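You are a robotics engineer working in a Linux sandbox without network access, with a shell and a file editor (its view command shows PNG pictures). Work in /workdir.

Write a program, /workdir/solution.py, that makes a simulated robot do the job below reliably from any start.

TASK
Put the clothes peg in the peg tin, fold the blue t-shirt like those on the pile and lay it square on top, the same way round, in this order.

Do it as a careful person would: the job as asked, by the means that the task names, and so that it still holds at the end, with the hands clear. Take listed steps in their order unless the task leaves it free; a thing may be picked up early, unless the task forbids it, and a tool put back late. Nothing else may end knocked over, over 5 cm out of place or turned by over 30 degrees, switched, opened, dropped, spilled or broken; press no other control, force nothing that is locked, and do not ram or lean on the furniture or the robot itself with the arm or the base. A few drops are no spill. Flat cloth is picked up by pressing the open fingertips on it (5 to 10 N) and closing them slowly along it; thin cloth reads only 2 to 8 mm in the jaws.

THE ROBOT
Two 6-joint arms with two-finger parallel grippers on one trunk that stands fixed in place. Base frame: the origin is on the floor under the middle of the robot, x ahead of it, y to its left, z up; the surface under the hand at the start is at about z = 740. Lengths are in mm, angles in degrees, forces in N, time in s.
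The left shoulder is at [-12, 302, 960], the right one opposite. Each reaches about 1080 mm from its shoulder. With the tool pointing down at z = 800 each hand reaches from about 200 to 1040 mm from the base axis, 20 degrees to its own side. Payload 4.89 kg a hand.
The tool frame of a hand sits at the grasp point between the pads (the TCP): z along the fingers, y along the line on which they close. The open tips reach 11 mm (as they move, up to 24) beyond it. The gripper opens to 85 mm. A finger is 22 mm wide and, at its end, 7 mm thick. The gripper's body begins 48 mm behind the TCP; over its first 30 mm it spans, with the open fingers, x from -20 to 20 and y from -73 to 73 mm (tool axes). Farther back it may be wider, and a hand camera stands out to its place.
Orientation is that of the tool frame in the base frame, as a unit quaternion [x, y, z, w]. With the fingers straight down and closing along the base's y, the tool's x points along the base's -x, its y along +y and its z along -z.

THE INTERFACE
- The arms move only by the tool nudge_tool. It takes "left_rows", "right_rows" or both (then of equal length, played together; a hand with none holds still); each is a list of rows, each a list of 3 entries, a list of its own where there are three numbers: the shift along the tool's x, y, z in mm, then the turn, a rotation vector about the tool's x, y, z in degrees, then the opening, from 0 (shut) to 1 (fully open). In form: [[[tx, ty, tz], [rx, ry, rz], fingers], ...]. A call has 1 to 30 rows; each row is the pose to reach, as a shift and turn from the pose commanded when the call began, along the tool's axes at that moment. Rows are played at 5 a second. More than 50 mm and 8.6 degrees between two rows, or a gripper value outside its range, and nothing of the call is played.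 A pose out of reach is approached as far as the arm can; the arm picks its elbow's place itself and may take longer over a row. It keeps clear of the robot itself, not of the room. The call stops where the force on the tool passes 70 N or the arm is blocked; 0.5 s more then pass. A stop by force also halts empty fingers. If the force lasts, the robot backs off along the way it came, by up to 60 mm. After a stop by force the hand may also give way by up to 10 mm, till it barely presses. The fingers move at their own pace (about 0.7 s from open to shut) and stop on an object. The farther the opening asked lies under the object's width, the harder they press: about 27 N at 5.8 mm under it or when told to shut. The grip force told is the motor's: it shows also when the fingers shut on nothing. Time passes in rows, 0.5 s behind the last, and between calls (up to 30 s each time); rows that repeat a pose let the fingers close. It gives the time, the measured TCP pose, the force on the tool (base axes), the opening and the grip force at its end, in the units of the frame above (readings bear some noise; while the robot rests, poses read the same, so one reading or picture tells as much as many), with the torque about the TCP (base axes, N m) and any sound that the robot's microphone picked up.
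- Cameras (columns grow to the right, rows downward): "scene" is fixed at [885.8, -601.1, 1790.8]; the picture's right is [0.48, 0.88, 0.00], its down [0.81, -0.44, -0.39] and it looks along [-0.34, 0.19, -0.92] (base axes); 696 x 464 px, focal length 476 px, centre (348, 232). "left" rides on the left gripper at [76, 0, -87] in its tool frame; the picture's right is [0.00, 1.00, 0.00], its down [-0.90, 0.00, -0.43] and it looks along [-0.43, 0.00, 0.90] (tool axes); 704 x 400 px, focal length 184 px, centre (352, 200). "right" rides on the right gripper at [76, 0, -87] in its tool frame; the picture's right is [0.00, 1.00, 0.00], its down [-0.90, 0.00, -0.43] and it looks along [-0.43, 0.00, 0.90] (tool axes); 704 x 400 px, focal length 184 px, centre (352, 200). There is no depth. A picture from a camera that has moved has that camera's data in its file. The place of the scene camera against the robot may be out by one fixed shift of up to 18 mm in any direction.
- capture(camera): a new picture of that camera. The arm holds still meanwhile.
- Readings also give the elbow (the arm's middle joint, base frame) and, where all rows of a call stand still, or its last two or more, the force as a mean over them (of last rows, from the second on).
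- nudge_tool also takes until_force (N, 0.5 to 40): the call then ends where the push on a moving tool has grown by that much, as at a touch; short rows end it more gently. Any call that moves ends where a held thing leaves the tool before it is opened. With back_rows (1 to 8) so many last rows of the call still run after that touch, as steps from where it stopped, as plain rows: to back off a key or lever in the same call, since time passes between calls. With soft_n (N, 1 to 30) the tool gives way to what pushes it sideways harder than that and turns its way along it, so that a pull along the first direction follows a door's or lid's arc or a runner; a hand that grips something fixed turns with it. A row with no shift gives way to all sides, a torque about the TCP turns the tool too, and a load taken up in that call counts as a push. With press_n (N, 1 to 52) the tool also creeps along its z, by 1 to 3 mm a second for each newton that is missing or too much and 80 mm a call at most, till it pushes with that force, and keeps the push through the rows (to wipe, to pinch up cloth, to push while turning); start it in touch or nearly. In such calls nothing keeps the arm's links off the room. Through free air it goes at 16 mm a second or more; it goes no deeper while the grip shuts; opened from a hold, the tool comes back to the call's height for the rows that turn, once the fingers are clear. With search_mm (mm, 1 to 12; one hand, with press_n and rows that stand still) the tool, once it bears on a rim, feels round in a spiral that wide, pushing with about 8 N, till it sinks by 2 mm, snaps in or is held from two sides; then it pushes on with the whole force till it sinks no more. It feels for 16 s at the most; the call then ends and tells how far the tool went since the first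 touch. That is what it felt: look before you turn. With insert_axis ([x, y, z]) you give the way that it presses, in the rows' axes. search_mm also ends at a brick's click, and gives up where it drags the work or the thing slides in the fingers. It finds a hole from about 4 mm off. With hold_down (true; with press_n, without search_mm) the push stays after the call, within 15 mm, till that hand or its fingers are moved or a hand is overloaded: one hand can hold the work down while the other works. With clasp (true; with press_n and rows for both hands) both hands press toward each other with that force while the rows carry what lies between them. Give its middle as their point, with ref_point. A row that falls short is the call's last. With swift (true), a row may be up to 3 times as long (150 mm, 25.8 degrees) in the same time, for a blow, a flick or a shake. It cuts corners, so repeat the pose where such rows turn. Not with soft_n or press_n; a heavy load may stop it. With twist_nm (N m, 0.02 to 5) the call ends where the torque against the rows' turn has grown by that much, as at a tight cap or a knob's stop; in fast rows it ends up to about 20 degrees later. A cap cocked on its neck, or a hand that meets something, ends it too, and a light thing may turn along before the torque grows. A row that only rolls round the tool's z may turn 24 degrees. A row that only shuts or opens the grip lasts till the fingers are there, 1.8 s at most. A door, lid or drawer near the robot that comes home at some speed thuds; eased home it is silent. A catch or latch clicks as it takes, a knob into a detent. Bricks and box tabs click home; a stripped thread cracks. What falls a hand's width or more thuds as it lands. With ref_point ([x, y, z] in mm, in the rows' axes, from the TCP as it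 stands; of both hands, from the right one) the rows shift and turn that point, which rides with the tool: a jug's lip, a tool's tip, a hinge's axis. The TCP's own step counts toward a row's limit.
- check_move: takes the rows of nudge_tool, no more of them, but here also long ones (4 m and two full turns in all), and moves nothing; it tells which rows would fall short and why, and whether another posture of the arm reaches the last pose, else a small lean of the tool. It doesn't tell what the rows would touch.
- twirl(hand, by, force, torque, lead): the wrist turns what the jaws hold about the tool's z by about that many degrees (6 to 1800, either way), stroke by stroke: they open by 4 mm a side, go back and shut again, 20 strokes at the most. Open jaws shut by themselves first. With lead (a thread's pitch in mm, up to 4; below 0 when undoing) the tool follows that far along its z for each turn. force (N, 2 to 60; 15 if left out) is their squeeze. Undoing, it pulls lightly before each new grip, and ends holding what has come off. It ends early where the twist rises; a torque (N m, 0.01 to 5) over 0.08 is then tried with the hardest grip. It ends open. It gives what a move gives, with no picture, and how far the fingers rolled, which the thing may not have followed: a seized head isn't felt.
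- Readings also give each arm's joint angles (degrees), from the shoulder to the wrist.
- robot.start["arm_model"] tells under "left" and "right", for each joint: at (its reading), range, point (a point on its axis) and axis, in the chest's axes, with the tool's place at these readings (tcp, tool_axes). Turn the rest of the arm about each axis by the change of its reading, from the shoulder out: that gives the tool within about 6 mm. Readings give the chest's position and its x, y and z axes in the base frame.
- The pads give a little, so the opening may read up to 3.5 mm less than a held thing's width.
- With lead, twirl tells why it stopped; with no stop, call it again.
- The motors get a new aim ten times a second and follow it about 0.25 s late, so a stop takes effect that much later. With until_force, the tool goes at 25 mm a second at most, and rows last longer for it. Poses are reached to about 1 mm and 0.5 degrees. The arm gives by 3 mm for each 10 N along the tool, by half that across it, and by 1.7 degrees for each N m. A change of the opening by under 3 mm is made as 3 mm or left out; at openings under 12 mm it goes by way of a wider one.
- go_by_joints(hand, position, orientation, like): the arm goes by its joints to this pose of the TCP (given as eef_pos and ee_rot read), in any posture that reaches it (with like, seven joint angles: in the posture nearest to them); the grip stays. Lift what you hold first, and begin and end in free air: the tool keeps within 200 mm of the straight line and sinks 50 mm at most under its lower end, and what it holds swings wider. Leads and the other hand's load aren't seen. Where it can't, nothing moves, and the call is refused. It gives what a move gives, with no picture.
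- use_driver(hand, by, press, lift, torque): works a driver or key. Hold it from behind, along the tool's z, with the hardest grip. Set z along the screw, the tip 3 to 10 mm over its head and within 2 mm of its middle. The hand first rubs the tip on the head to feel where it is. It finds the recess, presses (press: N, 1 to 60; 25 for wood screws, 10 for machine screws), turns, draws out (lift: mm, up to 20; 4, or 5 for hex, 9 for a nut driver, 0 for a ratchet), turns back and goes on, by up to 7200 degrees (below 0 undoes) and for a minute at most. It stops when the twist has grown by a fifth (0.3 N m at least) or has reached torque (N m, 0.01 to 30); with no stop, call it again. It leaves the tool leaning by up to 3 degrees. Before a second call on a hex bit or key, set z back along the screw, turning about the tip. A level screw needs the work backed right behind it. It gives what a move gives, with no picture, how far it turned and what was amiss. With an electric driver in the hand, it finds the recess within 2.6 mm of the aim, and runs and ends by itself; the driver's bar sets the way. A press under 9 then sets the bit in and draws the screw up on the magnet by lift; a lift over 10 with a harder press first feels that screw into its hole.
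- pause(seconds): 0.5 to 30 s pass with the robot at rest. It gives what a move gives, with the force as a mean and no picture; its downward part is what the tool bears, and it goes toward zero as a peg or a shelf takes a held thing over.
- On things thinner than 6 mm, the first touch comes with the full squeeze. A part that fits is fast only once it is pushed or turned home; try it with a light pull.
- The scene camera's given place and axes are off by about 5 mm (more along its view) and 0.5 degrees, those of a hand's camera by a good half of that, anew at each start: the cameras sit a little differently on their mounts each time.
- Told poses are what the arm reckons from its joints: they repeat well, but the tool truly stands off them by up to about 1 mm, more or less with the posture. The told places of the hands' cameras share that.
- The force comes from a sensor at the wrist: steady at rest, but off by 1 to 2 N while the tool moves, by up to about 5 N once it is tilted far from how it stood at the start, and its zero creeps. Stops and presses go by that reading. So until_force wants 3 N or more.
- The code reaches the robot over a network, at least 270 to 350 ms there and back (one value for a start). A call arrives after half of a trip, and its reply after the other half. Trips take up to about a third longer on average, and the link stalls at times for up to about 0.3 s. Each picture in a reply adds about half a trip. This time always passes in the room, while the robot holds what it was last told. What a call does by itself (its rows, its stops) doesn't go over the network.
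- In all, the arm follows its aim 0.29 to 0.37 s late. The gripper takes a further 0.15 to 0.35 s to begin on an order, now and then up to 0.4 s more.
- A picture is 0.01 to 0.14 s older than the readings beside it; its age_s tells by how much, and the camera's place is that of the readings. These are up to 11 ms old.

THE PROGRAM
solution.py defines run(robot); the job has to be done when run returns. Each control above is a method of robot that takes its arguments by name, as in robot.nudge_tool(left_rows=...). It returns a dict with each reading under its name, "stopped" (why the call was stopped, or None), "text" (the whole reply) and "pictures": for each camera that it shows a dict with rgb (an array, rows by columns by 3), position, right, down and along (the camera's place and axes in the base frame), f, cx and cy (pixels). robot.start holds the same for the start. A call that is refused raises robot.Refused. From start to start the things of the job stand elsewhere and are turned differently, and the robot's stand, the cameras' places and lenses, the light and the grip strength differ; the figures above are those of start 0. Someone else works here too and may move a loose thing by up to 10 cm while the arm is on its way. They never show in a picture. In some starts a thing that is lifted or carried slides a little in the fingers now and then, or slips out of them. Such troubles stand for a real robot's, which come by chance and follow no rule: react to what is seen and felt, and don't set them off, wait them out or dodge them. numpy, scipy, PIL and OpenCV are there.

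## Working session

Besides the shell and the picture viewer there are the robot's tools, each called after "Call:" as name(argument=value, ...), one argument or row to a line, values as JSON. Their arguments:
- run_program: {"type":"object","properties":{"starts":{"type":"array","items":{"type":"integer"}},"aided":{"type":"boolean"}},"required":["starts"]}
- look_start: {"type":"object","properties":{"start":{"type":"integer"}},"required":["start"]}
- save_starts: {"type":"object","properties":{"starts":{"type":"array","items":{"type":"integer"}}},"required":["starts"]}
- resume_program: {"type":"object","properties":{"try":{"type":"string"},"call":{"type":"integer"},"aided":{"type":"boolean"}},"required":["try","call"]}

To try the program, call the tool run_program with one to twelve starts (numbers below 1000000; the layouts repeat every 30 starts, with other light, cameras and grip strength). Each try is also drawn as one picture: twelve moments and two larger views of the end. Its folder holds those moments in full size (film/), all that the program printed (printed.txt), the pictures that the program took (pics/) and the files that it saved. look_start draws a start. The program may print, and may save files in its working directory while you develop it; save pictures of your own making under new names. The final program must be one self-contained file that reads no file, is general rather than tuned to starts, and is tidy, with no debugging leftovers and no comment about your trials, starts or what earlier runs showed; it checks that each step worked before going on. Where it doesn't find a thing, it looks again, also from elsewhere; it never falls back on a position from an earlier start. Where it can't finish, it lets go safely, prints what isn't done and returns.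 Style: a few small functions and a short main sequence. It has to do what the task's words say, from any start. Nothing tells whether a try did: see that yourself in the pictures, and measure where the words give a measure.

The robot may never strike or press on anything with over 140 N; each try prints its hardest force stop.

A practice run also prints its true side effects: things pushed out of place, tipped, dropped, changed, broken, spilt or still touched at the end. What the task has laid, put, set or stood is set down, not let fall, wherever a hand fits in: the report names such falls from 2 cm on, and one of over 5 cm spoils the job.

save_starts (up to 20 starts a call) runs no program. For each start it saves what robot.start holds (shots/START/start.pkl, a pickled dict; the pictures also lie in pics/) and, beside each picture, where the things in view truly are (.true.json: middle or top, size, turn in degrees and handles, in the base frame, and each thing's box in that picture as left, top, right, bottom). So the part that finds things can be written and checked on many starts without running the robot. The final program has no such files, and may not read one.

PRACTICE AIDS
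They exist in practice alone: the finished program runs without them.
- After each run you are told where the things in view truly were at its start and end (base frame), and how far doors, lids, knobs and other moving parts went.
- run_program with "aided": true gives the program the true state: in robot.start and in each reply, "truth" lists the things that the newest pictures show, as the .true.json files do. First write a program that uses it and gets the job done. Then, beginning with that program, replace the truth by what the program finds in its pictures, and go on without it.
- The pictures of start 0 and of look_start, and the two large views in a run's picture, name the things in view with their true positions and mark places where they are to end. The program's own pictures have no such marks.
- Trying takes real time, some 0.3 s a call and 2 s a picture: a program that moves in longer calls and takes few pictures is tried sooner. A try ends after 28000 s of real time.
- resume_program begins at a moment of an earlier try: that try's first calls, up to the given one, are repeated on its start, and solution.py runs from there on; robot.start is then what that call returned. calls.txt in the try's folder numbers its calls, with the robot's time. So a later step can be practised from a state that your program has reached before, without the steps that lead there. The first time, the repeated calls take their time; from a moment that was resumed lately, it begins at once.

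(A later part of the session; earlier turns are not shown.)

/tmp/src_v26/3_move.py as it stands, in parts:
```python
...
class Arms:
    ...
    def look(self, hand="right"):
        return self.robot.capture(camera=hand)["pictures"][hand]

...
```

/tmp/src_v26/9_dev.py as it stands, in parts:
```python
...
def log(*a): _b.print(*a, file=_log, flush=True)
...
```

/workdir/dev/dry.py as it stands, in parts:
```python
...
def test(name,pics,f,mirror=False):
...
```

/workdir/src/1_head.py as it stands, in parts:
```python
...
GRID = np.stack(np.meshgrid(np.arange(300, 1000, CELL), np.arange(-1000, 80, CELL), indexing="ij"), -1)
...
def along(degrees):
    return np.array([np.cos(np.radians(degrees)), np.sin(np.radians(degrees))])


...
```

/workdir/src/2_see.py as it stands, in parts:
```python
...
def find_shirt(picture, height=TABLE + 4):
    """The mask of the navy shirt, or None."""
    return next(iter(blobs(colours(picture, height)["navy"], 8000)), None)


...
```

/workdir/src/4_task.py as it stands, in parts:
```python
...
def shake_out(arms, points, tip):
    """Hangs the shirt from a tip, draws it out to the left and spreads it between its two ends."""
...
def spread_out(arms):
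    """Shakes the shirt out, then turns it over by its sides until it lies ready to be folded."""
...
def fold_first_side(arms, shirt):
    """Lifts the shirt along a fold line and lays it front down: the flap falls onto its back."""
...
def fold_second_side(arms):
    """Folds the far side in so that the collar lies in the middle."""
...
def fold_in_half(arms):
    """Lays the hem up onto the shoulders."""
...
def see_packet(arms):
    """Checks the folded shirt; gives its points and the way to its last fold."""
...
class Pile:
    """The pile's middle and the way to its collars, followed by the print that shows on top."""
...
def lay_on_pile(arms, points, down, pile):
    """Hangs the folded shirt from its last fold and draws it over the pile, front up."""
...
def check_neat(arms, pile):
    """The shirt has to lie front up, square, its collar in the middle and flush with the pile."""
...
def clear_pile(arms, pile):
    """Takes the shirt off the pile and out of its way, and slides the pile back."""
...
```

```bash
cd /workdir; cat > dev/dry2.py <<'E'
import sys;sys.path.insert(0,'/workdir/dev')
import dry;from dry import *
dry.TUCK,dry.INSET,dry.MARGIN,dry.BITE=4,15,36,0.65
P=lambda s,*n:[f'026_start{s}/pics/{k:03d}_right.png' for k in n]
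test('shake',P(19,47,47,47),lambda a:dry.shake_out(a,dry.GRID[dry.find_shirt(a.look())],np.array([690,-190])))
def f(a):
    p=dry.Pile(a);p.middle=np.array([490.,-350]);p.up=dry.along(2);p.home=np.array([490.,-800])
    dry.fold_first_side(a,dry.spread_out(a));dry.fold_second_side(a);dry.fold_in_half(a);pts,down=dry.see_packet(a)
    dry.lay_on_pile(a,pts,down,p)
    try: dry.check_neat(a,p)
    except dry.Setback as e: dry.log(e)
    dry.clear_pile(a,p)
test('fold',P(8,103,114,125,133,142,162,162),f)
E
python3 dev/dry2.py; cut -c1-170 /tmp/dry/log.txt | sed -E 's/ F\[[^]]*\]//g; s/\[[0-9]+ t=[0-9]+\] //'
```

```text
===== shake
#1 cap right [[551, -437, 741], [531, -386, 742], [548, -278, 741], [616, -433, 741]] [559.0, -364.0, 796.0] 0.18 857.0
#2 pinch<shake_out r [681, -205, 766, 59, 0, 0] g51.0/0 gap140/216 
#3 pinch<shake_out r [681, -205, 766, 59, 0, 0] g4/25 gap140/216 
#4 shake_out<test r [520, -70, 820, 59, 0, 0] g4/25 gap-31/106 
#5 shake_out<test r [516, -35, 773, 59, 0, 0] g4/25 gap1/74 
#6 let_go<shake_out r [516, -35, 773, 59, 0, 0] g34.0/0 gap1/74 
#7 let_go<shake_out r [516, -35, 943, 59, 0, 0] g34.0/0 gap-91/104 
#8 overview<search l [420, 130, 1130, 0, 0, 0] g85.0/0 r [620, -280, 1213, 0, 0, 0] g85.0/0 gap314/262 
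#9 cap right [[551, -437, 741], [531, -386, 742], [548, -278, 741], [616, -433, 741]] [559.0, -364.0, 796.0] 0.18 857.0
#10 pinch<shake_out l [422, -53, 766, -87, 0, 0] g51.0/0 r [442, -472, 766, -87, 0, 0] g51.0/0 gap266/139 
#11 pinch<shake_out l [422, -53, 766, -87, 0, 0] g4/25 r [442, -472, 766, -87, 0, 0] g4/25 gap266/139 
#12 carry<spread l [620, -55, 1150, -90, 0, 0] g4/25 r [620, -465, 1150, -90, 0, 0] g4/25 gap260/167 
#13 carry<spread l [620, -33, 1150, -90, 0, 0] g4/25 r [620, -487, 1150, -90, 0, 0] g4/25 gap304/159 as much as was asked
#14 carry<spread l [430, -41, 773, -90, 0, 0] g4/25 r [430, -479, 773, -90, 0, 0] g4/25 gap285/128 
#15 let_go<spread l [430, -41, 773, -90, 0, 0] g34.0/0 r [430, -479, 773, -90, 0, 0] g34.0/0 gap285/128 
#16 let_go<spread l [430, -41, 943, -90, 0, 0] g34.0/0 r [430, -479, 943, -90, 0, 0] g34.0/0 gap285/160 
-> None
===== fold
#1 overview<search l [420, 130, 1130, 0, 0, 0] g85.0/0 r [620, -280, 1213, 0, 0, 0] g85.0/0 gap314/262 
#2 cap right [[551, -437, 741], [531, -386, 742], [548, -278, 741], [616, -433, 741]] [559.0, -364.0, 796.0] 0.18 857.0
R state 0.93 0.84 False -96.0 1.0
R sleeve 190.0
R shake 1.0
#3 pinch<shake_out r [760, -175, 766, 9, 0, 0] g51.0/0 gap326/164 
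#4 pinch<shake_out r [760, -175, 766, 9, 0, 0] g4/25 gap326/164 
#5 shake_out<spread_out r [523, -101, 852, 9, 0, 0] g4/25 gap146/112 
#6 shake_out<spread_out r [516, -35, 773, 9, 0, 0] g4/25 gap136/70 
#7 let_go<shake_out r [516, -35, 773, 9, 0, 0] g34.0/0 gap136/70 
#8 let_go<shake_out r [516, -35, 943, 9, 0, 0] g34.0/0 gap71/104 
#9 overview<search l [420, 130, 1130, 0, 0, 0] g85.0/0 r [620, -280, 1213, 0, 0, 0] g85.0/0 gap314/262 
#10 cap right [[551, -437, 741], [531, -386, 742], [548, -278, 741], [616, -433, 741]] [559.0, -364.0, 796.0] 0.18 857.0
#11 pinch<shake_out l [582, -54, 766, 69, 0, 0] g51.0/0 r [426, -463, 766, 69, 0, 0] g51.0/0 gap288/54 
#12 pinch<shake_out l [582, -54, 766, 69, 0, 0] g4/25 r [426, -463, 766, 69, 0, 0] g4/25 gap288/54 
#13 carry<spread l [620, -46, 1150, 90, 0, 0] g4/25 r [620, -474, 1150, 90, 0, 0] g4/25 gap274/176 
#14 carry<spread l [620, -22, 1150, 90, 0, 0] g4/25 r [620, -498, 1150, 90, 0, 0] g4/25 gap312/158 as much as was asked
#15 carry<spread l [430, -30, 773, 90, 0, 0] g4/25 r [430, -490, 773, 90, 0, 0] g4/25 gap283/121 
#16 let_go<spread l [430, -30, 773, 90, 0, 0] g34.0/0 r [430, -490, 773, 90, 0, 0] g34.0/0 gap283/121 
#17 let_go<spread l [430, -30, 943, 90, 0, 0] g34.0/0 r [430, -490, 943, 90, 0, 0] g34.0/0 gap283/154 
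#18 overview<search l [420, 130, 1130, 0, 0, 0] g85.0/0 r [620, -280, 1213, 0, 0, 0] g85.0/0 gap314/262 
#19 cap right [[551, -437, 741], [531, -386, 742], [548, -278, 741], [616, -433, 741]] [559.0, -364.0, 796.0] 0.18 857.0
R state 0.94 0.8 False -90.0 1.0
R sleeve 182.0
R hold 1.0 0.0 [650.0, -459.0] [637.0, -92.0]
#20 pinch<spread_out l [637, -92, 766, -88, 0, 0] g46.8/0 r [650, -459, 766, -88, 0, 0] g46.8/0 gap217/42 
#21 pinch<spread_out l [637, -92, 766, -88, 0, 0] g4/25 r [650, -459, 766, -88, 0, 0] g4/25 gap217/42 
#22 carry<spread l [620, -100, 1200, -90, 4, -4] g4/25 r [620, -456, 1200, -90, 0, 0] g4/25 gap215/218 
#23 carry<spread l [620, -69, 1200, -90, 3, -3] g4/25 r [620, -487, 1200, -90, 0, 0] g4/25 gap274/205 as much as was asked
#24 carry<spread l [420, -77, 773, -90, 0, 0] g4/25 r [420, -479, 773, -90, 0, 0] g4/25 gap248/140 
#25 let_go<spread l [420, -77, 773, -90, 0, 0] g34.0/0 r [420, -479, 773, -90, 0, 0] g34.0/0 gap248/140 
#26 let_go<spread l [420, -77, 943, -90, 0, 0] g34.0/0 r [420, -479, 943, -90, 0, 0] g34.0/0 gap248/187 
#27 overview<search l [420, 130, 1130, 0, 0, 0] g85.0/0 r [620, -280, 1213, 0, 0, 0] g85.0/0 gap314/262 
#28 cap right [[551, -437, 741], [531, -386, 742], [548, -278, 741], [616, -433, 741]] [559.0, -364.0, 796.0] 0.18 857.0
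R state 0.77 0.54 False -90.0 1.0
R sleeve 138.0
R hold 1.0 0.0 [585.0, -461.0] [574.0, -70.0]
#29 pinch<spread_out l [574, -70, 766, -88, 0, 0] g46.8/0 r [585, -461, 766, -88, 0, 0] g46.8/0 gap241/24 
#30 pinch<spread_out l [574, -70, 766, -88, 0, 0] g4/25 r [585, -461, 766, -88, 0, 0] g4/25 gap241/24 
#31 carry<spread l [620, -88, 1200, -90, 4, -4] g4/25 r [620, -468, 1200, -90, 0, 0] g4/25 gap239/212 
#32 carry<spread l [620, -56, 1200, -90, 3, -3] g4/25 r [620, -500, 1200, -90, 0, 0] g4/25 gap299/200 as much as was asked
#33 carry<spread l [420, -64, 773, -90, 0, 0] g4/25 r [420, -492, 773, -90, 0, 0] g4/25 gap271/142 
#34 let_go<spread l [420, -64, 773, -90, 0, 0] g34.0/0 r [420, -492, 773, -90, 0, 0] g34.0/0 gap271/142 
#35 let_go<spread l [420, -64, 943, -90, 0, 0] g34.0/0 r [420, -492, 943, -90, 0, 0] g34.0/0 gap271/179 
#36 overview<search l [420, 130, 1130, 0, 0, 0] g85.0/0 r [620, -280, 1213, 0, 0, 0] g85.0/0 gap314/262 
#37 cap right [[551, -437, 741], [531, -386, 742], [548, -278, 741], [616, -433, 741]] [559.0, -364.0, 796.0] 0.18 857.0
R state 0.46 0.28 False -144.0 0.84
R sleeve 161.0
R shake 0.0
#38 pinch<shake_out r [447, -9, 766, -59, 0, 0] g51.0/0 gap98/89 
#39 pinch<shake_out r [447, -9, 766, -59, 0, 0] g4/25 gap98/89 
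#40 shake_out<spread_out r [529, -162, 916, -59, 0, 0] g4/25 gap187/182 
#41 shake_out<spread_out r [516, -35, 773, -59, 0, 0] g4/25 gap136/54 
#42 let_go<shake_out r [516, -35, 773, -59, 0, 0] g34.0/0 gap136/54 
#43 let_go<shake_out r [516, -35, 943, -59, 0, 0] g34.0/0 gap71/104 
#44 overview<search l [420, 130, 1130, 0, 0, 0] g85.0/0 r [620, -280, 1213, 0, 0, 0] g85.0/0 gap314/262 
#45 cap right [[551, -437, 741], [531, -386, 742], [548, -278, 741], [616, -433, 741]] [559.0, -364.0, 796.0] 0.18 857.0
#46 pinch<shake_out l [571, -246, 766, 84, 0, 0] g51.0/0 r [548, -460, 766, 84, 0, 0] g51.0/0 gap67/123 
#47 pinch<shake_out l [571, -246, 766, 84, 0, 0] g4/25 r [548, -460, 766, 84, 0, 0] g4/25 gap67/123 
#48 carry<spread l [620, -157, 1150, 90, 6, -6] g4/25 r [620, -363, 1150, 90, 0, 0] g4/25 gap66/257 
#49 carry<spread l [620, -102, 1150, 90, 4, -4] g4/25 r [620, -418, 1150, 90, 0, 0] g4/25 gap173/221 as much as was asked
#50 carry<spread l [430, -110, 773, 90, 0, 0] g4/25 r [430, -410, 773, 90, 0, 0] g4/25 gap151/129 
#51 let_go<spread l [430, -110, 773, 90, 0, 0] g34.0/0 r [430, -410, 773, 90, 0, 0] g34.0/0 gap151/129 
#52 let_go<spread l [430, -110, 943, 90, 0, 0] g34.0/0 r [430, -410, 943, 90, 0, 0] g34.0/0 gap151/204 
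#53 overview<search l [420, 130, 1130, 0, 0, 0] g85.0/0 r [620, -280, 1213, 0, 0, 0] g85.0/0 gap314/262 
#54 cap right [[551, -437, 741], [531, -386, 742], [548, -278, 741], [616, -433, 741]] [559.0, -364.0, 796.0] 0.18 857.0
R state 0.15 0.32 False 3.0 0.92
R shake 0.0
#55 pinch<shake_out r [404, -433, 766, 37, 0, 0] g51.0/0 gap439/262 
#56 pinch<shake_out r [404, -433, 766, 37, 0, 0] g4/25 gap439/262 
#57 shake_out<spread_out r [518, -52, 796, 37, 0, 0] g4/25 gap136/90 
#58 shake_out<spread_out r [516, -35, 773, 37, 0, 0] g4/25 gap136/74 
#59 let_go<shake_out r [516, -35, 773, 37, 0, 0] g34.0/0 gap136/74 
#60 let_go<shake_out r [516, -35, 943, 37, 0, 0] g34.0/0 gap71/104 
#61 overview<search l [420, 130, 1130, 0, 0, 0] g85.0/0 r [620, -280, 1213, 0, 0, 0] g85.0/0 gap314/262 
#62 cap right [[551, -437, 741], [531, -386, 742], [548, -278, 741], [616, -433, 741]] [559.0, -364.0, 796.0] 0.18 857.0
#63 pinch<shake_out l [571, -246, 766, 84, 0, 0] g51.0/0 r [548, -460, 766, 84, 0, 0] g51.0/0 gap67/123 
#64 pinch<shake_out l [571, -246, 766, 84, 0, 0] g4/25 r [548, -460, 766, 84, 0, 0] g4/25 gap67/123 
#65 carry<spread l [620, -157, 1150, 90, 6, -6] g4/25 r [620, -363, 1150, 90, 0, 0] g4/25 gap66/257 
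#66 carry<spread l [620, -102, 1150, 90, 4, -4] g4/25 r [620, -418, 1150, 90, 0, 0] g4/25 gap173/221 as much as was asked
#67 carry<spread l [430, -110, 773, 90, 0, 0] g4/25 r [430, -410, 773, 90, 0, 0] g4/25 gap151/129 
#68 let_go<spread l [430, -110, 773, 90, 0, 0] g34.0/0 r [430, -410, 773, 90, 0, 0] g34.0/0 gap151/129 
#69 let_go<spread l [430, -110, 943, 90, 0, 0] g34.0/0 r [430, -410, 943, 90, 0, 0] g34.0/0 gap151/204 
#70 overview<search l [420, 130, 1130, 0, 0, 0] g85.0/0 r [620, -280, 1213, 0, 0, 0] g85.0/0 gap314/262 
#71 cap right [[551, -437, 741], [531, -386, 742], [548, -278, 741], [616, -433, 741]] [559.0, -364.0, 796.0] 0.18 857.0
R state 0.15 0.32 False 3.0 0.92
R shake 0.0
#72 pinch<shake_out r [404, -433, 766, 37, 0, 0] g51.0/0 gap439/262 
#73 pinch<shake_out r [404, -433, 766, 37, 0, 0] g4/25 gap439/262 
#74 shake_out<spread_out r [518, -52, 796, 37, 0, 0] g4/25 gap136/90 
#75 shake_out<spread_out r [516, -35, 773, 37, 0, 0] g4/25 gap136/74 
#76 let_go<shake_out r [516, -35, 773, 37, 0, 0] g34.0/0 gap136/74 
#77 let_go<shake_out r [516, -35, 943, 37, 0, 0] g34.0/0 gap71/104 
#78 overview<search l [420, 130, 1130, 0, 0, 0] g85.0/0 r [620, -280, 1213, 0, 0, 0] g85.0/0 gap314/262 
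#79 cap right [[551, -437, 741], [531, -386, 742], [548, -278, 741], [616, -433, 741]] [559.0, -364.0, 796.0] 0.18 857.0
#80 pinch<shake_out l [571, -246, 766, 84, 0, 0] g51.0/0 r [548, -460, 766, 84, 0, 0] g51.0/0 gap67/123 
#81 pinch<shake_out l [571, -246, 766, 84, 0, 0] g4/25 r [548, -460, 766, 84, 0, 0] g4/25 gap67/123 
#82 carry<spread l [620, -157, 1150, 90, 6, -6] g4/25 r [620, -363, 1150, 90, 0, 0] g4/25 gap66/257 
#83 carry<spread l [620, -102, 1150, 90, 4, -4] g4/25 r [620, -418, 1150, 90, 0, 0] g4/25 gap173/221 as much as was asked
#84 carry<spread l [430, -110, 773, 90, 0, 0] g4/25 r [430, -410, 773, 90, 0, 0] g4/25 gap151/129 
#85 let_go<spread l [430, -110, 773, 90, 0, 0] g34.0/0 r [430, -410, 773, 90, 0, 0] g34.0/0 gap151/129 
#86 let_go<spread l [430, -110, 943, 90, 0, 0] g34.0/0 r [430, -410, 943, 90, 0, 0] g34.0/0 gap151/204 
#87 overview<search l [420, 130, 1130, 0, 0, 0] g85.0/0 r [620, -280, 1213, 0, 0, 0] g85.0/0 gap314/262 
#88 cap right [[551, -437, 741], [531, -386, 742], [548, -278, 741], [616, -433, 741]] [559.0, -364.0, 796.0] 0.18 857.0
R state 0.15 0.32 False 3.0 0.92
R shake 0.0
#89 pinch<shake_out r [404, -433, 766, 37, 0, 0] g51.0/0 gap439/262 
#90 pinch<shake_out r [404, -433, 766, 37, 0, 0] g4/25 gap439/262 
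#91 shake_out<spread_out r [518, -52, 796, 37, 0, 0] g4/25 gap136/90 
#92 shake_out<spread_out r [516, -35, 773, 37, 0, 0] g4/25 gap136/74 
#93 let_go<shake_out r [516, -35, 773, 37, 0, 0] g34.0/0 gap136/74 
#94 let_go<shake_out r [516, -35, 943, 37, 0, 0] g34.0/0 gap71/104 
#95 overview<search l [420, 130, 1130, 0, 0, 0] g85.0/0 r [620, -280, 1213, 0, 0, 0] g85.0/0 gap314/262 
#96 cap right [[551, -437, 741], [531, -386, 742], [548, -278, 741], [616, -433, 741]] [559.0, -364.0, 796.0] 0.18 857.0
#97 pinch<shake_out l [571, -246, 766, 84, 0, 0] g51.0/0 r [548, -460, 766, 84, 0, 0] g51.0/0 gap67/123 
#98 pinch<shake_out l [571, -246, 766, 84, 0, 0] g4/25 r [548, -460, 766, 84, 0, 0] g4/25 gap67/123 
#99 carry<spread l [620, -157, 1150, 90, 6, -6] g4/25 r [620, -363, 1150, 90, 0, 0] g4/25 gap66/257 
#100 carry<spread l [620, -102, 1150, 90, 4, -4] g4/25 r [620, -418, 1150, 90, 0, 0] g4/25 gap173/221 as much as was asked
#101 carry<spread l [430, -110, 773, 90, 0, 0] g4/25 r [430, -410, 773, 90, 0, 0] g4/25 gap151/129 
#102 let_go<spread l [430, -110, 773, 90, 0, 0] g34.0/0 r [430, -410, 773, 90, 0, 0] g34.0/0 gap151/129 
#103 let_go<spread l [430, -110, 943, 90, 0, 0] g34.0/0 r [430, -410, 943, 90, 0, 0] g34.0/0 gap151/204 
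#104 overview<search l [420, 130, 1130, 0, 0, 0] g85.0/0 r [620, -280, 1213, 0, 0, 0] g85.0/0 gap314/262 
#105 cap right [[551, -437, 741], [531, -386, 742], [548, -278, 741], [616, -433, 741]] [559.0, -364.0, 796.0] 0.18 857.0
R state 0.15 0.32 False 3.0 0.92
R shake 0.0
#106 pinch<shake_out r [404, -433, 766, 37, 0, 0] g51.0/0 gap439/262 
#107 pinch<shake_out r [404, -433, 766, 37, 0, 0] g4/25 gap439/262 
#108 shake_out<spread_out r [518, -52, 796, 37, 0, 0] g4/25 gap136/90 
#109 shake_out<spread_out r [516, -35, 773, 37, 0, 0] g4/25 gap136/74 
#110 let_go<shake_out r [516, -35, 773, 37, 0, 0] g34.0/0 gap136/74 
#111 let_go<shake_out r [516, -35, 943, 37, 0, 0] g34.0/0 gap71/104 
#112 overview<search l [420, 130, 1130, 0, 0, 0] g85.0/0 r [620, -280, 1213, 0, 0, 0] g85.0/0 gap314/262 
#113 cap right [[551, -437, 741], [531, -386, 742], [548, -278, 741], [616, -433, 741]] [559.0, -364.0, 796.0] 0.18 857.0
#114 pinch<shake_out l [571, -246, 766, 84, 0, 0] g51.0/0 r [548, -460, 766, 84, 0, 0] g51.0/0 gap67/123 
#115 pinch<shake_out l [571, -246, 766, 84, 0, 0] g4/25 r [548, -460, 766, 84, 0, 0] g4/25 gap67/123 
#116 carry<spread l [620, -157, 1150, 90, 6, -6] g4/25 r [620, -363, 1150, 90, 0, 0] g4/25 gap66/257 
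#117 carry<spread l [620, -102, 1150, 90, 4, -4] g4/25 r [620, -418, 1150, 90, 0, 0] g4/25 gap173/221 as much as was asked
#118 carry<spread l [430, -110, 773, 90, 0, 0] g4/25 r [430, -410, 773, 90, 0, 0] g4/25 gap151/129 
#119 let_go<spread l [430, -110, 773, 90, 0, 0] g34.0/0 r [430, -410, 773, 90, 0, 0] g34.0/0 gap151/129 
#120 let_go<spread l [430, -110, 943, 90, 0, 0] g34.0/0 r [430, -410, 943, 90, 0, 0] g34.0/0 gap151/204 
#121 overview<search l [420, 130, 1130, 0, 0, 0] g85.0/0 r [620, -280, 1213, 0, 0, 0] g85.0/0 gap314/262 
#122 cap right [[551, -437, 741], [531, -386, 742], [548, -278, 741], [616, -433, 741]] [559.0, -364.0, 796.0] 0.18 857.0
R state 0.15 0.32 False 3.0 0.92
R shake 0.0
#123 pinch<shake_out r [404, -433, 766, 37, 0, 0] g51.0/0 gap439/262 
#124 pinch<shake_out r [404, -433, 766, 37, 0, 0] g4/25 gap439/262 
#125 shake_out<spread_out r [518, -52, 796, 37, 0, 0] g4/25 gap136/90 
#126 shake_out<spread_out r [516, -35, 773, 37, 0, 0] g4/25 gap136/74 
#127 let_go<shake_out r [516, -35, 773, 37, 0, 0] g34.0/0 gap136/74 
#128 let_go<shake_out r [516, -35, 943, 37, 0, 0] g34.0/0 gap71/104 
#129 overview<search l [420, 130, 1130, 0, 0, 0] g85.0/0 r [620, -280, 1213, 0, 0, 0] g85.0/0 gap314/262 
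#130 cap right [[551, -437, 741], [531, -386, 742], [548, -278, 741], [616, -433, 741]] [559.0, -364.0, 796.0] 0.18 857.0
#131 pinch<shake_out l [571, -246, 766, 84, 0, 0] g51.0/0 r [548, -460, 766, 84, 0, 0] g51.0/0 gap67/123 
#132 pinch<shake_out l [571, -246, 766, 84, 0, 0] g4/25 r [548, -460, 766, 84, 0, 0] g4/25 gap67/123 
#133 carry<spread l [620, -157, 1150, 90, 6, -6] g4/25 r [620, -363, 1150, 90, 0, 0] g4/25 gap66/257 
#134 carry<spread l [620, -102, 1150, 90, 4, -4] g4/25 r [620, -418, 1150, 90, 0, 0] g4/25 gap173/221 as much as was asked
#135 carry<spread l [430, -110, 773, 90, 0, 0] g4/25 r [430, -410, 773, 90, 0, 0] g4/25 gap151/129 
#136 let_go<spread l [430, -110, 773, 90, 0, 0] g34.0/0 r [430, -410, 773, 90, 0, 0] g34.0/0 gap151/129 
#137 let_go<spread l [430, -110, 943, 90, 0, 0] g34.0/0 r [430, -410, 943, 90, 0, 0] g34.0/0 gap151/204 
#138 overview<search l [420, 130, 1130, 0, 0, 0] g85.0/0 r [620, -280, 1213, 0, 0, 0] g85.0/0 gap314/262 
#139 cap right [[551, -437, 741], [531, -386, 742], [548, -278, 741], [616, -433, 741]] [559.0, -364.0, 796.0] 0.18 857.0
R state 0.15 0.32 False 3.0 0.92
R shake 0.0
#140 pinch<shake_out r [404, -433, 766, 37, 0, 0] g51.0/0 gap439/262 
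#141 pinch<shake_out r [404, -433, 766, 37, 0, 0] g4/25 gap439/262 
#142 shake_out<spread_out r [518, -52, 796, 37, 0, 0] g4/25 gap136/90 
#143 shake_out<spread_out r [516, -35, 773, 37, 0, 0] g4/25 gap136/74 
#144 let_go<shake_out r [516, -35, 773, 37, 0, 0] g34.0/0 gap136/74 
#145 let_go<shake_out r [516, -35, 943, 37, 0, 0] g34.0/0 gap71/104 
#146 overview<search l [420, 130, 1130, 0, 0, 0] g85.0/0 r [620, -280, 1213, 0, 0, 0] g85.0/0 gap314/262 
#147 cap right [[551, -437, 741], [531, -386, 742], [548, -278, 741], [616, -433, 741]] [559.0, -364.0, 796.0] 0.18 857.0
#148 pinch<shake_out l [571, -246, 766, 84, 0, 0] g51.0/0 r [548, -460, 766, 84, 0, 0] g51.0/0 gap67/123 
#149 pinch<shake_out l [571, -246, 766, 84, 0, 0] g4/25 r [548, -460, 766, 84, 0, 0] g4/25 gap67/123 
#150 carry<spread l [620, -157, 1150, 90, 6, -6] g4/25 r [620, -363, 1150, 90, 0, 0] g4/25 gap66/257 
#151 carry<spread l [620, -102, 1150, 90, 4, -4] g4/25 r [620, -418, 1150, 90, 0, 0] g4/25 gap173/221 as much as was asked
#152 carry<spread l [430, -110, 773, 90, 0, 0] g4/25 r [430, -410, 773, 90, 0, 0] g4/25 gap151/129 
#153 let_go<spread l [430, -110, 773, 90, 0, 0] g34.0/0 r [430, -410, 773, 90, 0, 0] g34.0/0 gap151/129 
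#154 let_go<spread l [430, -110, 943, 90, 0, 0] g34.0/0 r [430, -410, 943, 90, 0, 0] g34.0/0 gap151/204 
#155 overview<search l [420, 130, 1130, 0, 0, 0] g85.0/0 r [620, -280, 1213, 0, 0, 0] g85.0/0 gap314/262 
#156 cap right [[551, -437, 741], [531, -386, 742], [548, -278, 741], [616, -433, 741]] [559.0, -364.0, 796.0] 0.18 857.0
R state 0.15 0.32 False 3.0 0.92
R shake 0.0
#157 pinch<shake_out r [404, -433, 766, 37, 0, 0] g51.0/0 gap439/262 
#158 pinch<shake_out r [404, -433, 766, 37, 0, 0] g4/25 gap439/262 
#159 shake_out<spread_out r [518, -52, 796, 37, 0, 0] g4/25 gap136/90 
#160 shake_out<spread_out r [516, -35, 773, 37, 0, 0] g4/25 gap136/74 
#161 let_go<shake_out r [516, -35, 773, 37, 0, 0] g34.0/0 gap136/74 
#162 let_go<shake_out r [516, -35, 943, 37, 0, 0] g34.0/0 gap71/104 
#163 overview<search l [420, 130, 1130, 0, 0, 0] g85.0/0 r [620, -280, 1213, 0, 0, 0] g85.0/0 gap314/262 
#164 cap right [[551, -437, 741], [531, -386, 742], [548, -278, 741], [616, -433, 741]] [559.0, -364.0, 796.0] 0.18 857.0
#165 pinch<shake_out l [571, -246, 766, 84, 0, 0] g51.0/0 r [548, -460, 766, 84, 0, 0] g51.0/0 gap67/123 
#166 pinch<shake_out l [571, -246, 766, 84, 0, 0] g4/25 r [548, -460, 766, 84, 0, 0] g4/25 gap67/123 
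#167 carry<spread l [620, -157, 1150, 90, 6, -6] g4/25 r [620, -363, 1150, 90, 0, 0] g4/25 gap66/257 
#168 carry<spread l [620, -102, 1150, 90, 4, -4] g4/25 r [620, -418, 1150, 90, 0, 0] g4/25 gap173/221 as much as was asked
#169 carry<spread l [430, -110, 773, 90, 0, 0] g4/25 r [430, -410, 773, 90, 0, 0] g4/25 gap151/129 
#170 let_go<spread l [430, -110, 773, 90, 0, 0] g34.0/0 r [430, -410, 773, 90, 0, 0] g34.0/0 gap151/129 
#171 let_go<spread l [430, -110, 943, 90, 0, 0] g34.0/0 r [430, -410, 943, 90, 0, 0] g34.0/0 gap151/204 
#172 overview<search l [420, 130, 1130, 0, 0, 0] g85.0/0 r [620, -280, 1213, 0, 0, 0] g85.0/0 gap314/262 
#173 cap right [[551, -437, 741], [531, -386, 742], [548, -278, 741], [616, -433, 741]] [559.0, -364.0, 796.0] 0.18 857.0
R state 0.15 0.32 False 3.0 0.92
R shake 0.0
#174 pinch<shake_out r [404, -433, 766, 37, 0, 0] g51.0/0 gap439/262 
#175 pinch<shake_out r [404, -433, 766, 37, 0, 0] g4/25 gap439/262 
#176 shake_out<spread_out r [518, -52, 796, 37, 0, 0] g4/25 gap136/90 
#177 shake_out<spread_out r [516, -35, 773, 37, 0, 0] g4/25 gap136/74 
#178 let_go<shake_out r [516, -35, 773, 37, 0, 0] g34.0/0 gap136/74 
#179 let_go<shake_out r [516, -35, 943, 37, 0, 0] g34.0/0 gap71/104 
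#180 overview<search l [420, 130, 1130, 0, 0, 0] g85.0/0 r [620, -280, 1213, 0, 0, 0] g85.0/0 gap314/262 
#181 cap right [[551, -437, 741], [531, -386, 742], [548, -278, 741], [616, -433, 741]] [559.0, -364.0, 796.0] 0.18 857.0
#182 pinch<shake_out l [571, -246, 766, 84, 0, 0] g51.0/0 r [548, -460, 766, 84, 0, 0] g51.0/0 gap67/123 
#183 pinch<shake_out l [571, -246, 766, 84, 0, 0] g4/25 r [548, -460, 766, 84, 0, 0] g4/25 gap67/123 
#184 carry<spread l [620, -157, 1150, 90, 6, -6] g4/25 r [620, -363, 1150, 90, 0, 0] g4/25 gap66/257 
#185 carry<spread l [620, -102, 1150, 90, 4, -4] g4/25 r [620, -418, 1150, 90, 0, 0] g4/25 gap173/221 as much as was asked
#186 carry<spread l [430, -110, 773, 90, 0, 0] g4/25 r [430, -410, 773, 90, 0, 0] g4/25 gap151/129 
#187 let_go<spread l [430, -110, 773, 90, 0, 0] g34.0/0 r [430, -410, 773, 90, 0, 0] g34.0/0 gap151/129 
#188 let_go<spread l [430, -110, 943, 90, 0, 0] g34.0/0 r [430, -410, 943, 90, 0, 0] g34.0/0 gap151/204 
#189 overview<search l [420, 130, 1130, 0, 0, 0] g85.0/0 r [620, -280, 1213, 0, 0, 0] g85.0/0 gap314/262 
#190 cap right [[551, -437, 741], [531, -386, 742], [548, -278, 741], [616, -433, 741]] [559.0, -364.0, 796.0] 0.18 857.0
R state 0.15 0.32 False 3.0 0.92
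R shake 0.0
#191 pinch<shake_out r [404, -433, 766, 37, 0, 0] g51.0/0 gap439/262 
#192 pinch<shake_out r [404, -433, 766, 37, 0, 0] g4/25 gap439/262 
#193 shake_out<spread_out r [518, -52, 796, 37, 0, 0] g4/25 gap136/90 
#194 shake_out<spread_out r [516, -35, 773, 37, 0, 0] g4/25 gap136/74 
#195 let_go<shake_out r [516, -35, 773, 37, 0, 0] g34.0/0 gap136/74 
#196 let_go<shake_out r [516, -35, 943, 37, 0, 0] g34.0/0 gap71/104 
#197 overview<search l [420, 130, 1130, 0, 0, 0] g85.0/0 r [620, -280, 1213, 0, 0, 0] g85.0/0 gap314/262 
#198 cap right [[551, -437, 741], [531, -386, 742], [548, -278, 741], [616, -433, 741]] [559.0, -364.0, 796.0] 0.18 857.0
#199 pinch<shake_out l [571, -246, 766, 84, 0, 0] g51.0/0 r [548, -460, 766, 84, 0, 0] g51.0/0 gap67/123 
#200 pinch<shake_out l [571, -246, 766, 84, 0, 0] g4/25 r [548, -460, 766, 84, 0, 0] g4/25 gap67/123 
#201 carry<spread l [620, -157, 1150, 90, 6, -6] g4/25 r [620, -363, 1150, 90, 0, 0] g4/25 gap66/257 
#202 carry<spread l [620, -102, 1150, 90, 4, -4] g4/25 r [620, -418, 1150, 90, 0, 0] g4/25 gap173/221 as much as was asked
#203 carry<spread l [430, -110, 773, 90, 0, 0] g4/25 r [430, -410, 773, 90, 0, 0] g4/25 gap151/129 
#204 let_go<spread l [430, -110, 773, 90, 0, 0] g34.0/0 r [430, -410, 773, 90, 0, 0] g34.0/0 gap151/129 
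#205 let_go<spread l [430, -110, 943, 90, 0, 0] g34.0/0 r [430, -410, 943, 90, 0, 0] g34.0/0 gap151/204 
#206 overview<search l [420, 130, 1130, 0, 0, 0] g85.0/0 r [620, -280, 1213, 0, 0, 0] g85.0/0 gap314/262 
#207 cap right [[551, -437, 741], [531, -386, 742], [548, -278, 741], [616, -433, 741]] [559.0, -364.0, 796.0] 0.18 857.0
R state 0.15 0.32 False 3.0 0.92
R shake 0.0
#208 pinch<shake_out r [404, -433, 766, 37, 0, 0] g51.0/0 gap439/262 
#209 pinch<shake_out r [404, -433, 766, 37, 0, 0] g4/25 gap439/262 
#210 shake_out<spread_out r [518, -52, 796, 37, 0, 0] g4/25 gap136/90 
#211 shake_out<spread_out r [516, -35, 773, 37, 0, 0] g4/25 gap136/74 
#212 let_go<shake_out r [516, -35, 773, 37, 0, 0] g34.0/0 gap136/74 
#213 let_go<shake_out r [516, -35, 943, 37, 0, 0] g34.0/0 gap71/104 
#214 overview<search l [420, 130, 1130, 0, 0, 0] g85.0/0 r [620, -280, 1213, 0, 0, 0] g85.0/0 gap314/262 
#215 cap right [[551, -437, 741], [531, -386, 742], [548, -278, 741], [616, -433, 741]] [559.0, -364.0, 796.0] 0.18 857.0
#216 pinch<shake_out l [571, -246, 766, 84, 0, 0] g51.0/0 r [548, -460, 766, 84, 0, 0] g51.0/0 gap67/123 
#217 pinch<shake_out l [571, -246, 766, 84, 0, 0] g4/25 r [548, -460, 766, 84, 0, 0] g4/25 gap67/123 
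#218 carry<spread l [620, -157, 1150, 90, 6, -6] g4/25 r [620, -363, 1150, 90, 0, 0] g4/25 gap66/257 
#219 carry<spread l [620, -102, 1150, 90, 4, -4] g4/25 r [620, -418, 1150, 90, 0, 0] g4/25 gap173/221 as much as was asked
#220 carry<spread l [430, -110, 773, 90, 0, 0] g4/25 r [430, -410, 773, 90, 0, 0] g4/25 gap151/129 
#221 let_go<spread l [430, -110, 773, 90, 0, 0] g34.0/0 r [430, -410, 773, 90, 0, 0] g34.0/0 gap151/129 
#222 let_go<spread l [430, -110, 943, 90, 0, 0] g34.0/0 r [430, -410, 943, 90, 0, 0] g34.0/0 gap151/204 
Traceback (most recent call last):
  File "/workdir/dev/dry.py", line 17, in test
    try: log('->',f(arms))
                  ~^^^^^^
  File "/workdir/dev/dry2.py", line 8, in f
    dry.fold_first_side(a,dry.spread_out(a));dry.fold_second_side(a);dry.fold_in_half(a);pts,down=dry.see_packet(a)
                          ~~~~~~~~~~~~~~^^^
  File "<string>", line 577, in spread_out
dry.Setback: the shirt does not lie flat
```

```bash
cd /workdir; ls; ls dev; wc -l src/*; cat src/1_head.py; cat dev/b1.py; cat dev/build.sh
```

```text
dev
pics
runs
shots
solution.py
src
start0
__pycache__
at.py
b1.py
base.py
build.sh
data.py
dry.py
dry2.py
ds.py
e1.py
e2.py
e3.py
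e4.py
e5.py
e6.py
exp.py
fin.py
laid.py
lay.py
lres.py
m1.png
m2.png
mix.py
mock.py
mont.py
mot.py
pv.py
res.py
seq.py
show.py
stages.py
t_find.py
t_fit.py
t_fit2.py
t_hold.py
t_hold2.py
t_roll.py
v.sh
vis.py
   73 src/1_head.py
  188 src/2_see.py
  192 src/3_move.py
  373 src/4_task.py
   35 src/9_dev.py
  861 total
"""Puts the clothes peg in its tin, then folds the blue t-shirt and lays it on the pile.

The shirt is spread out in the air, folded on the table and set down with both hands. The left
arm cannot reach the pile, so the pile is slid within its reach and then back to its place.

Lengths are in mm and angles in degrees, in the base frame. A pose is (x, y, z, yaw, lean x,
lean y): at yaw 0 the jaws close along y, and the lean tilts the fingers from straight down.
"""
from contextlib import suppress
from itertools import product

import cv2
import numpy as np
from scipy.spatial.transform import Rotation

TABLE = 740.0
SIDEBOARD = np.array([(590, 58, 902), (750, 110, 1120)])  # top corners of it and of its things
HANDS = ("left", "right")
SIDE = {"left": 1, "right": -1}
SHOULDER = {"left": np.array([60.0, 420.0, 960.0]), "right": np.array([60.0, -420.0, 960.0])}
YAW_RANGE = {"left": (-150, 100), "right": (-110, 125)}
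REACH = 800  # from shoulder to wrist
PARK = (420, 130, 1130, 0, 0, 0)
OVERVIEW = (620, -280, 1213, 0, 0, 0)

CELL = 2.0
GRID = np.stack(np.meshgrid(np.arange(300, 1000, CELL), np.arange(-1000, 80, CELL), indexing="ij"), -1)
FINGER_ROW = 228  # below this row a hand camera sees its own fingers

# Half of the flat shirt, as (across from its middle, down from its neck points).
NECK, SEAM, SLEEVE, HEM = (54, 0), (141, 55), (243, 135), (151, 428)
HALF_SHIRT = np.array([(0, 13), NECK, SEAM, SLEEVE, (190, 195), (150, 190), HEM])
FOLDED_WIDTH, FOLDED_LENGTH = 188, 228
PILE_HEIGHT, LAID_HEIGHT = 42, 70  # without and with the blue shirt
SHOULDER_WIDTH, HEM_WIDTH = 176, 162  # as folded on the table; the flaps spread a little on the way
CREASE = 202  # from the collar to the last fold; hanging the shirt from that fold adds the rest
TUCK = 6  # the extra lean of the hands that keeps the hanging shirt's flaps shut
# The sails and hull printed on a folded shirt, as (to the left, toward the collar) from its middle.
BOAT = ([(4, 7), (51, -65), (3, -65)], [(-2, -8), (-2, -65), (-45, -65)],
        [(52, -68), (-52, -68), (-38, -86), (38, -86)])


class Setback(Exception):
    """A step did not go as planned."""


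def require(condition, complaint):
    if not condition:
        raise Setback(complaint)


def length(vector):
    return float(np.linalg.norm(vector))


def unit(vector):
    return np.asarray(vector, float) / (length(vector) + 1e-9)


def heading(vector):
    return float(np.degrees(np.arctan2(vector[1], vector[0])))


def along(degrees):
    return np.array([np.cos(np.radians(degrees)), np.sin(np.radians(degrees))])


def left_of(vector):
    return np.array([-vector[1], vector[0]])


def wrap(degrees, period=360):
    return (degrees + period / 2) % period - period / 2

_fold = fold_onto_pile
def fold_onto_pile(arms, pile):
    global TUCK, INSET, MARGIN, BITE
    if arms.state['t'] > CAP:
        raise Setback('dev time cap')
    k = int(abs(arms.robot.start['pictures']['scene']['position'][0]) * 10 + arms.state['t']) % len(SETS)
    TUCK, INSET, MARGIN, BITE = SETS[k]
    report('set', SETS[k][:3], BITE)
    return _fold(arms, pile)
CAP = 380
SETS = [(6, 15, 22, 0.65), (4, 15, 36, 0.65)]
#!/bin/bash
cd /workdir; cat src/[1-4]_*.py src/9_dev.py $1 > solution.py
```

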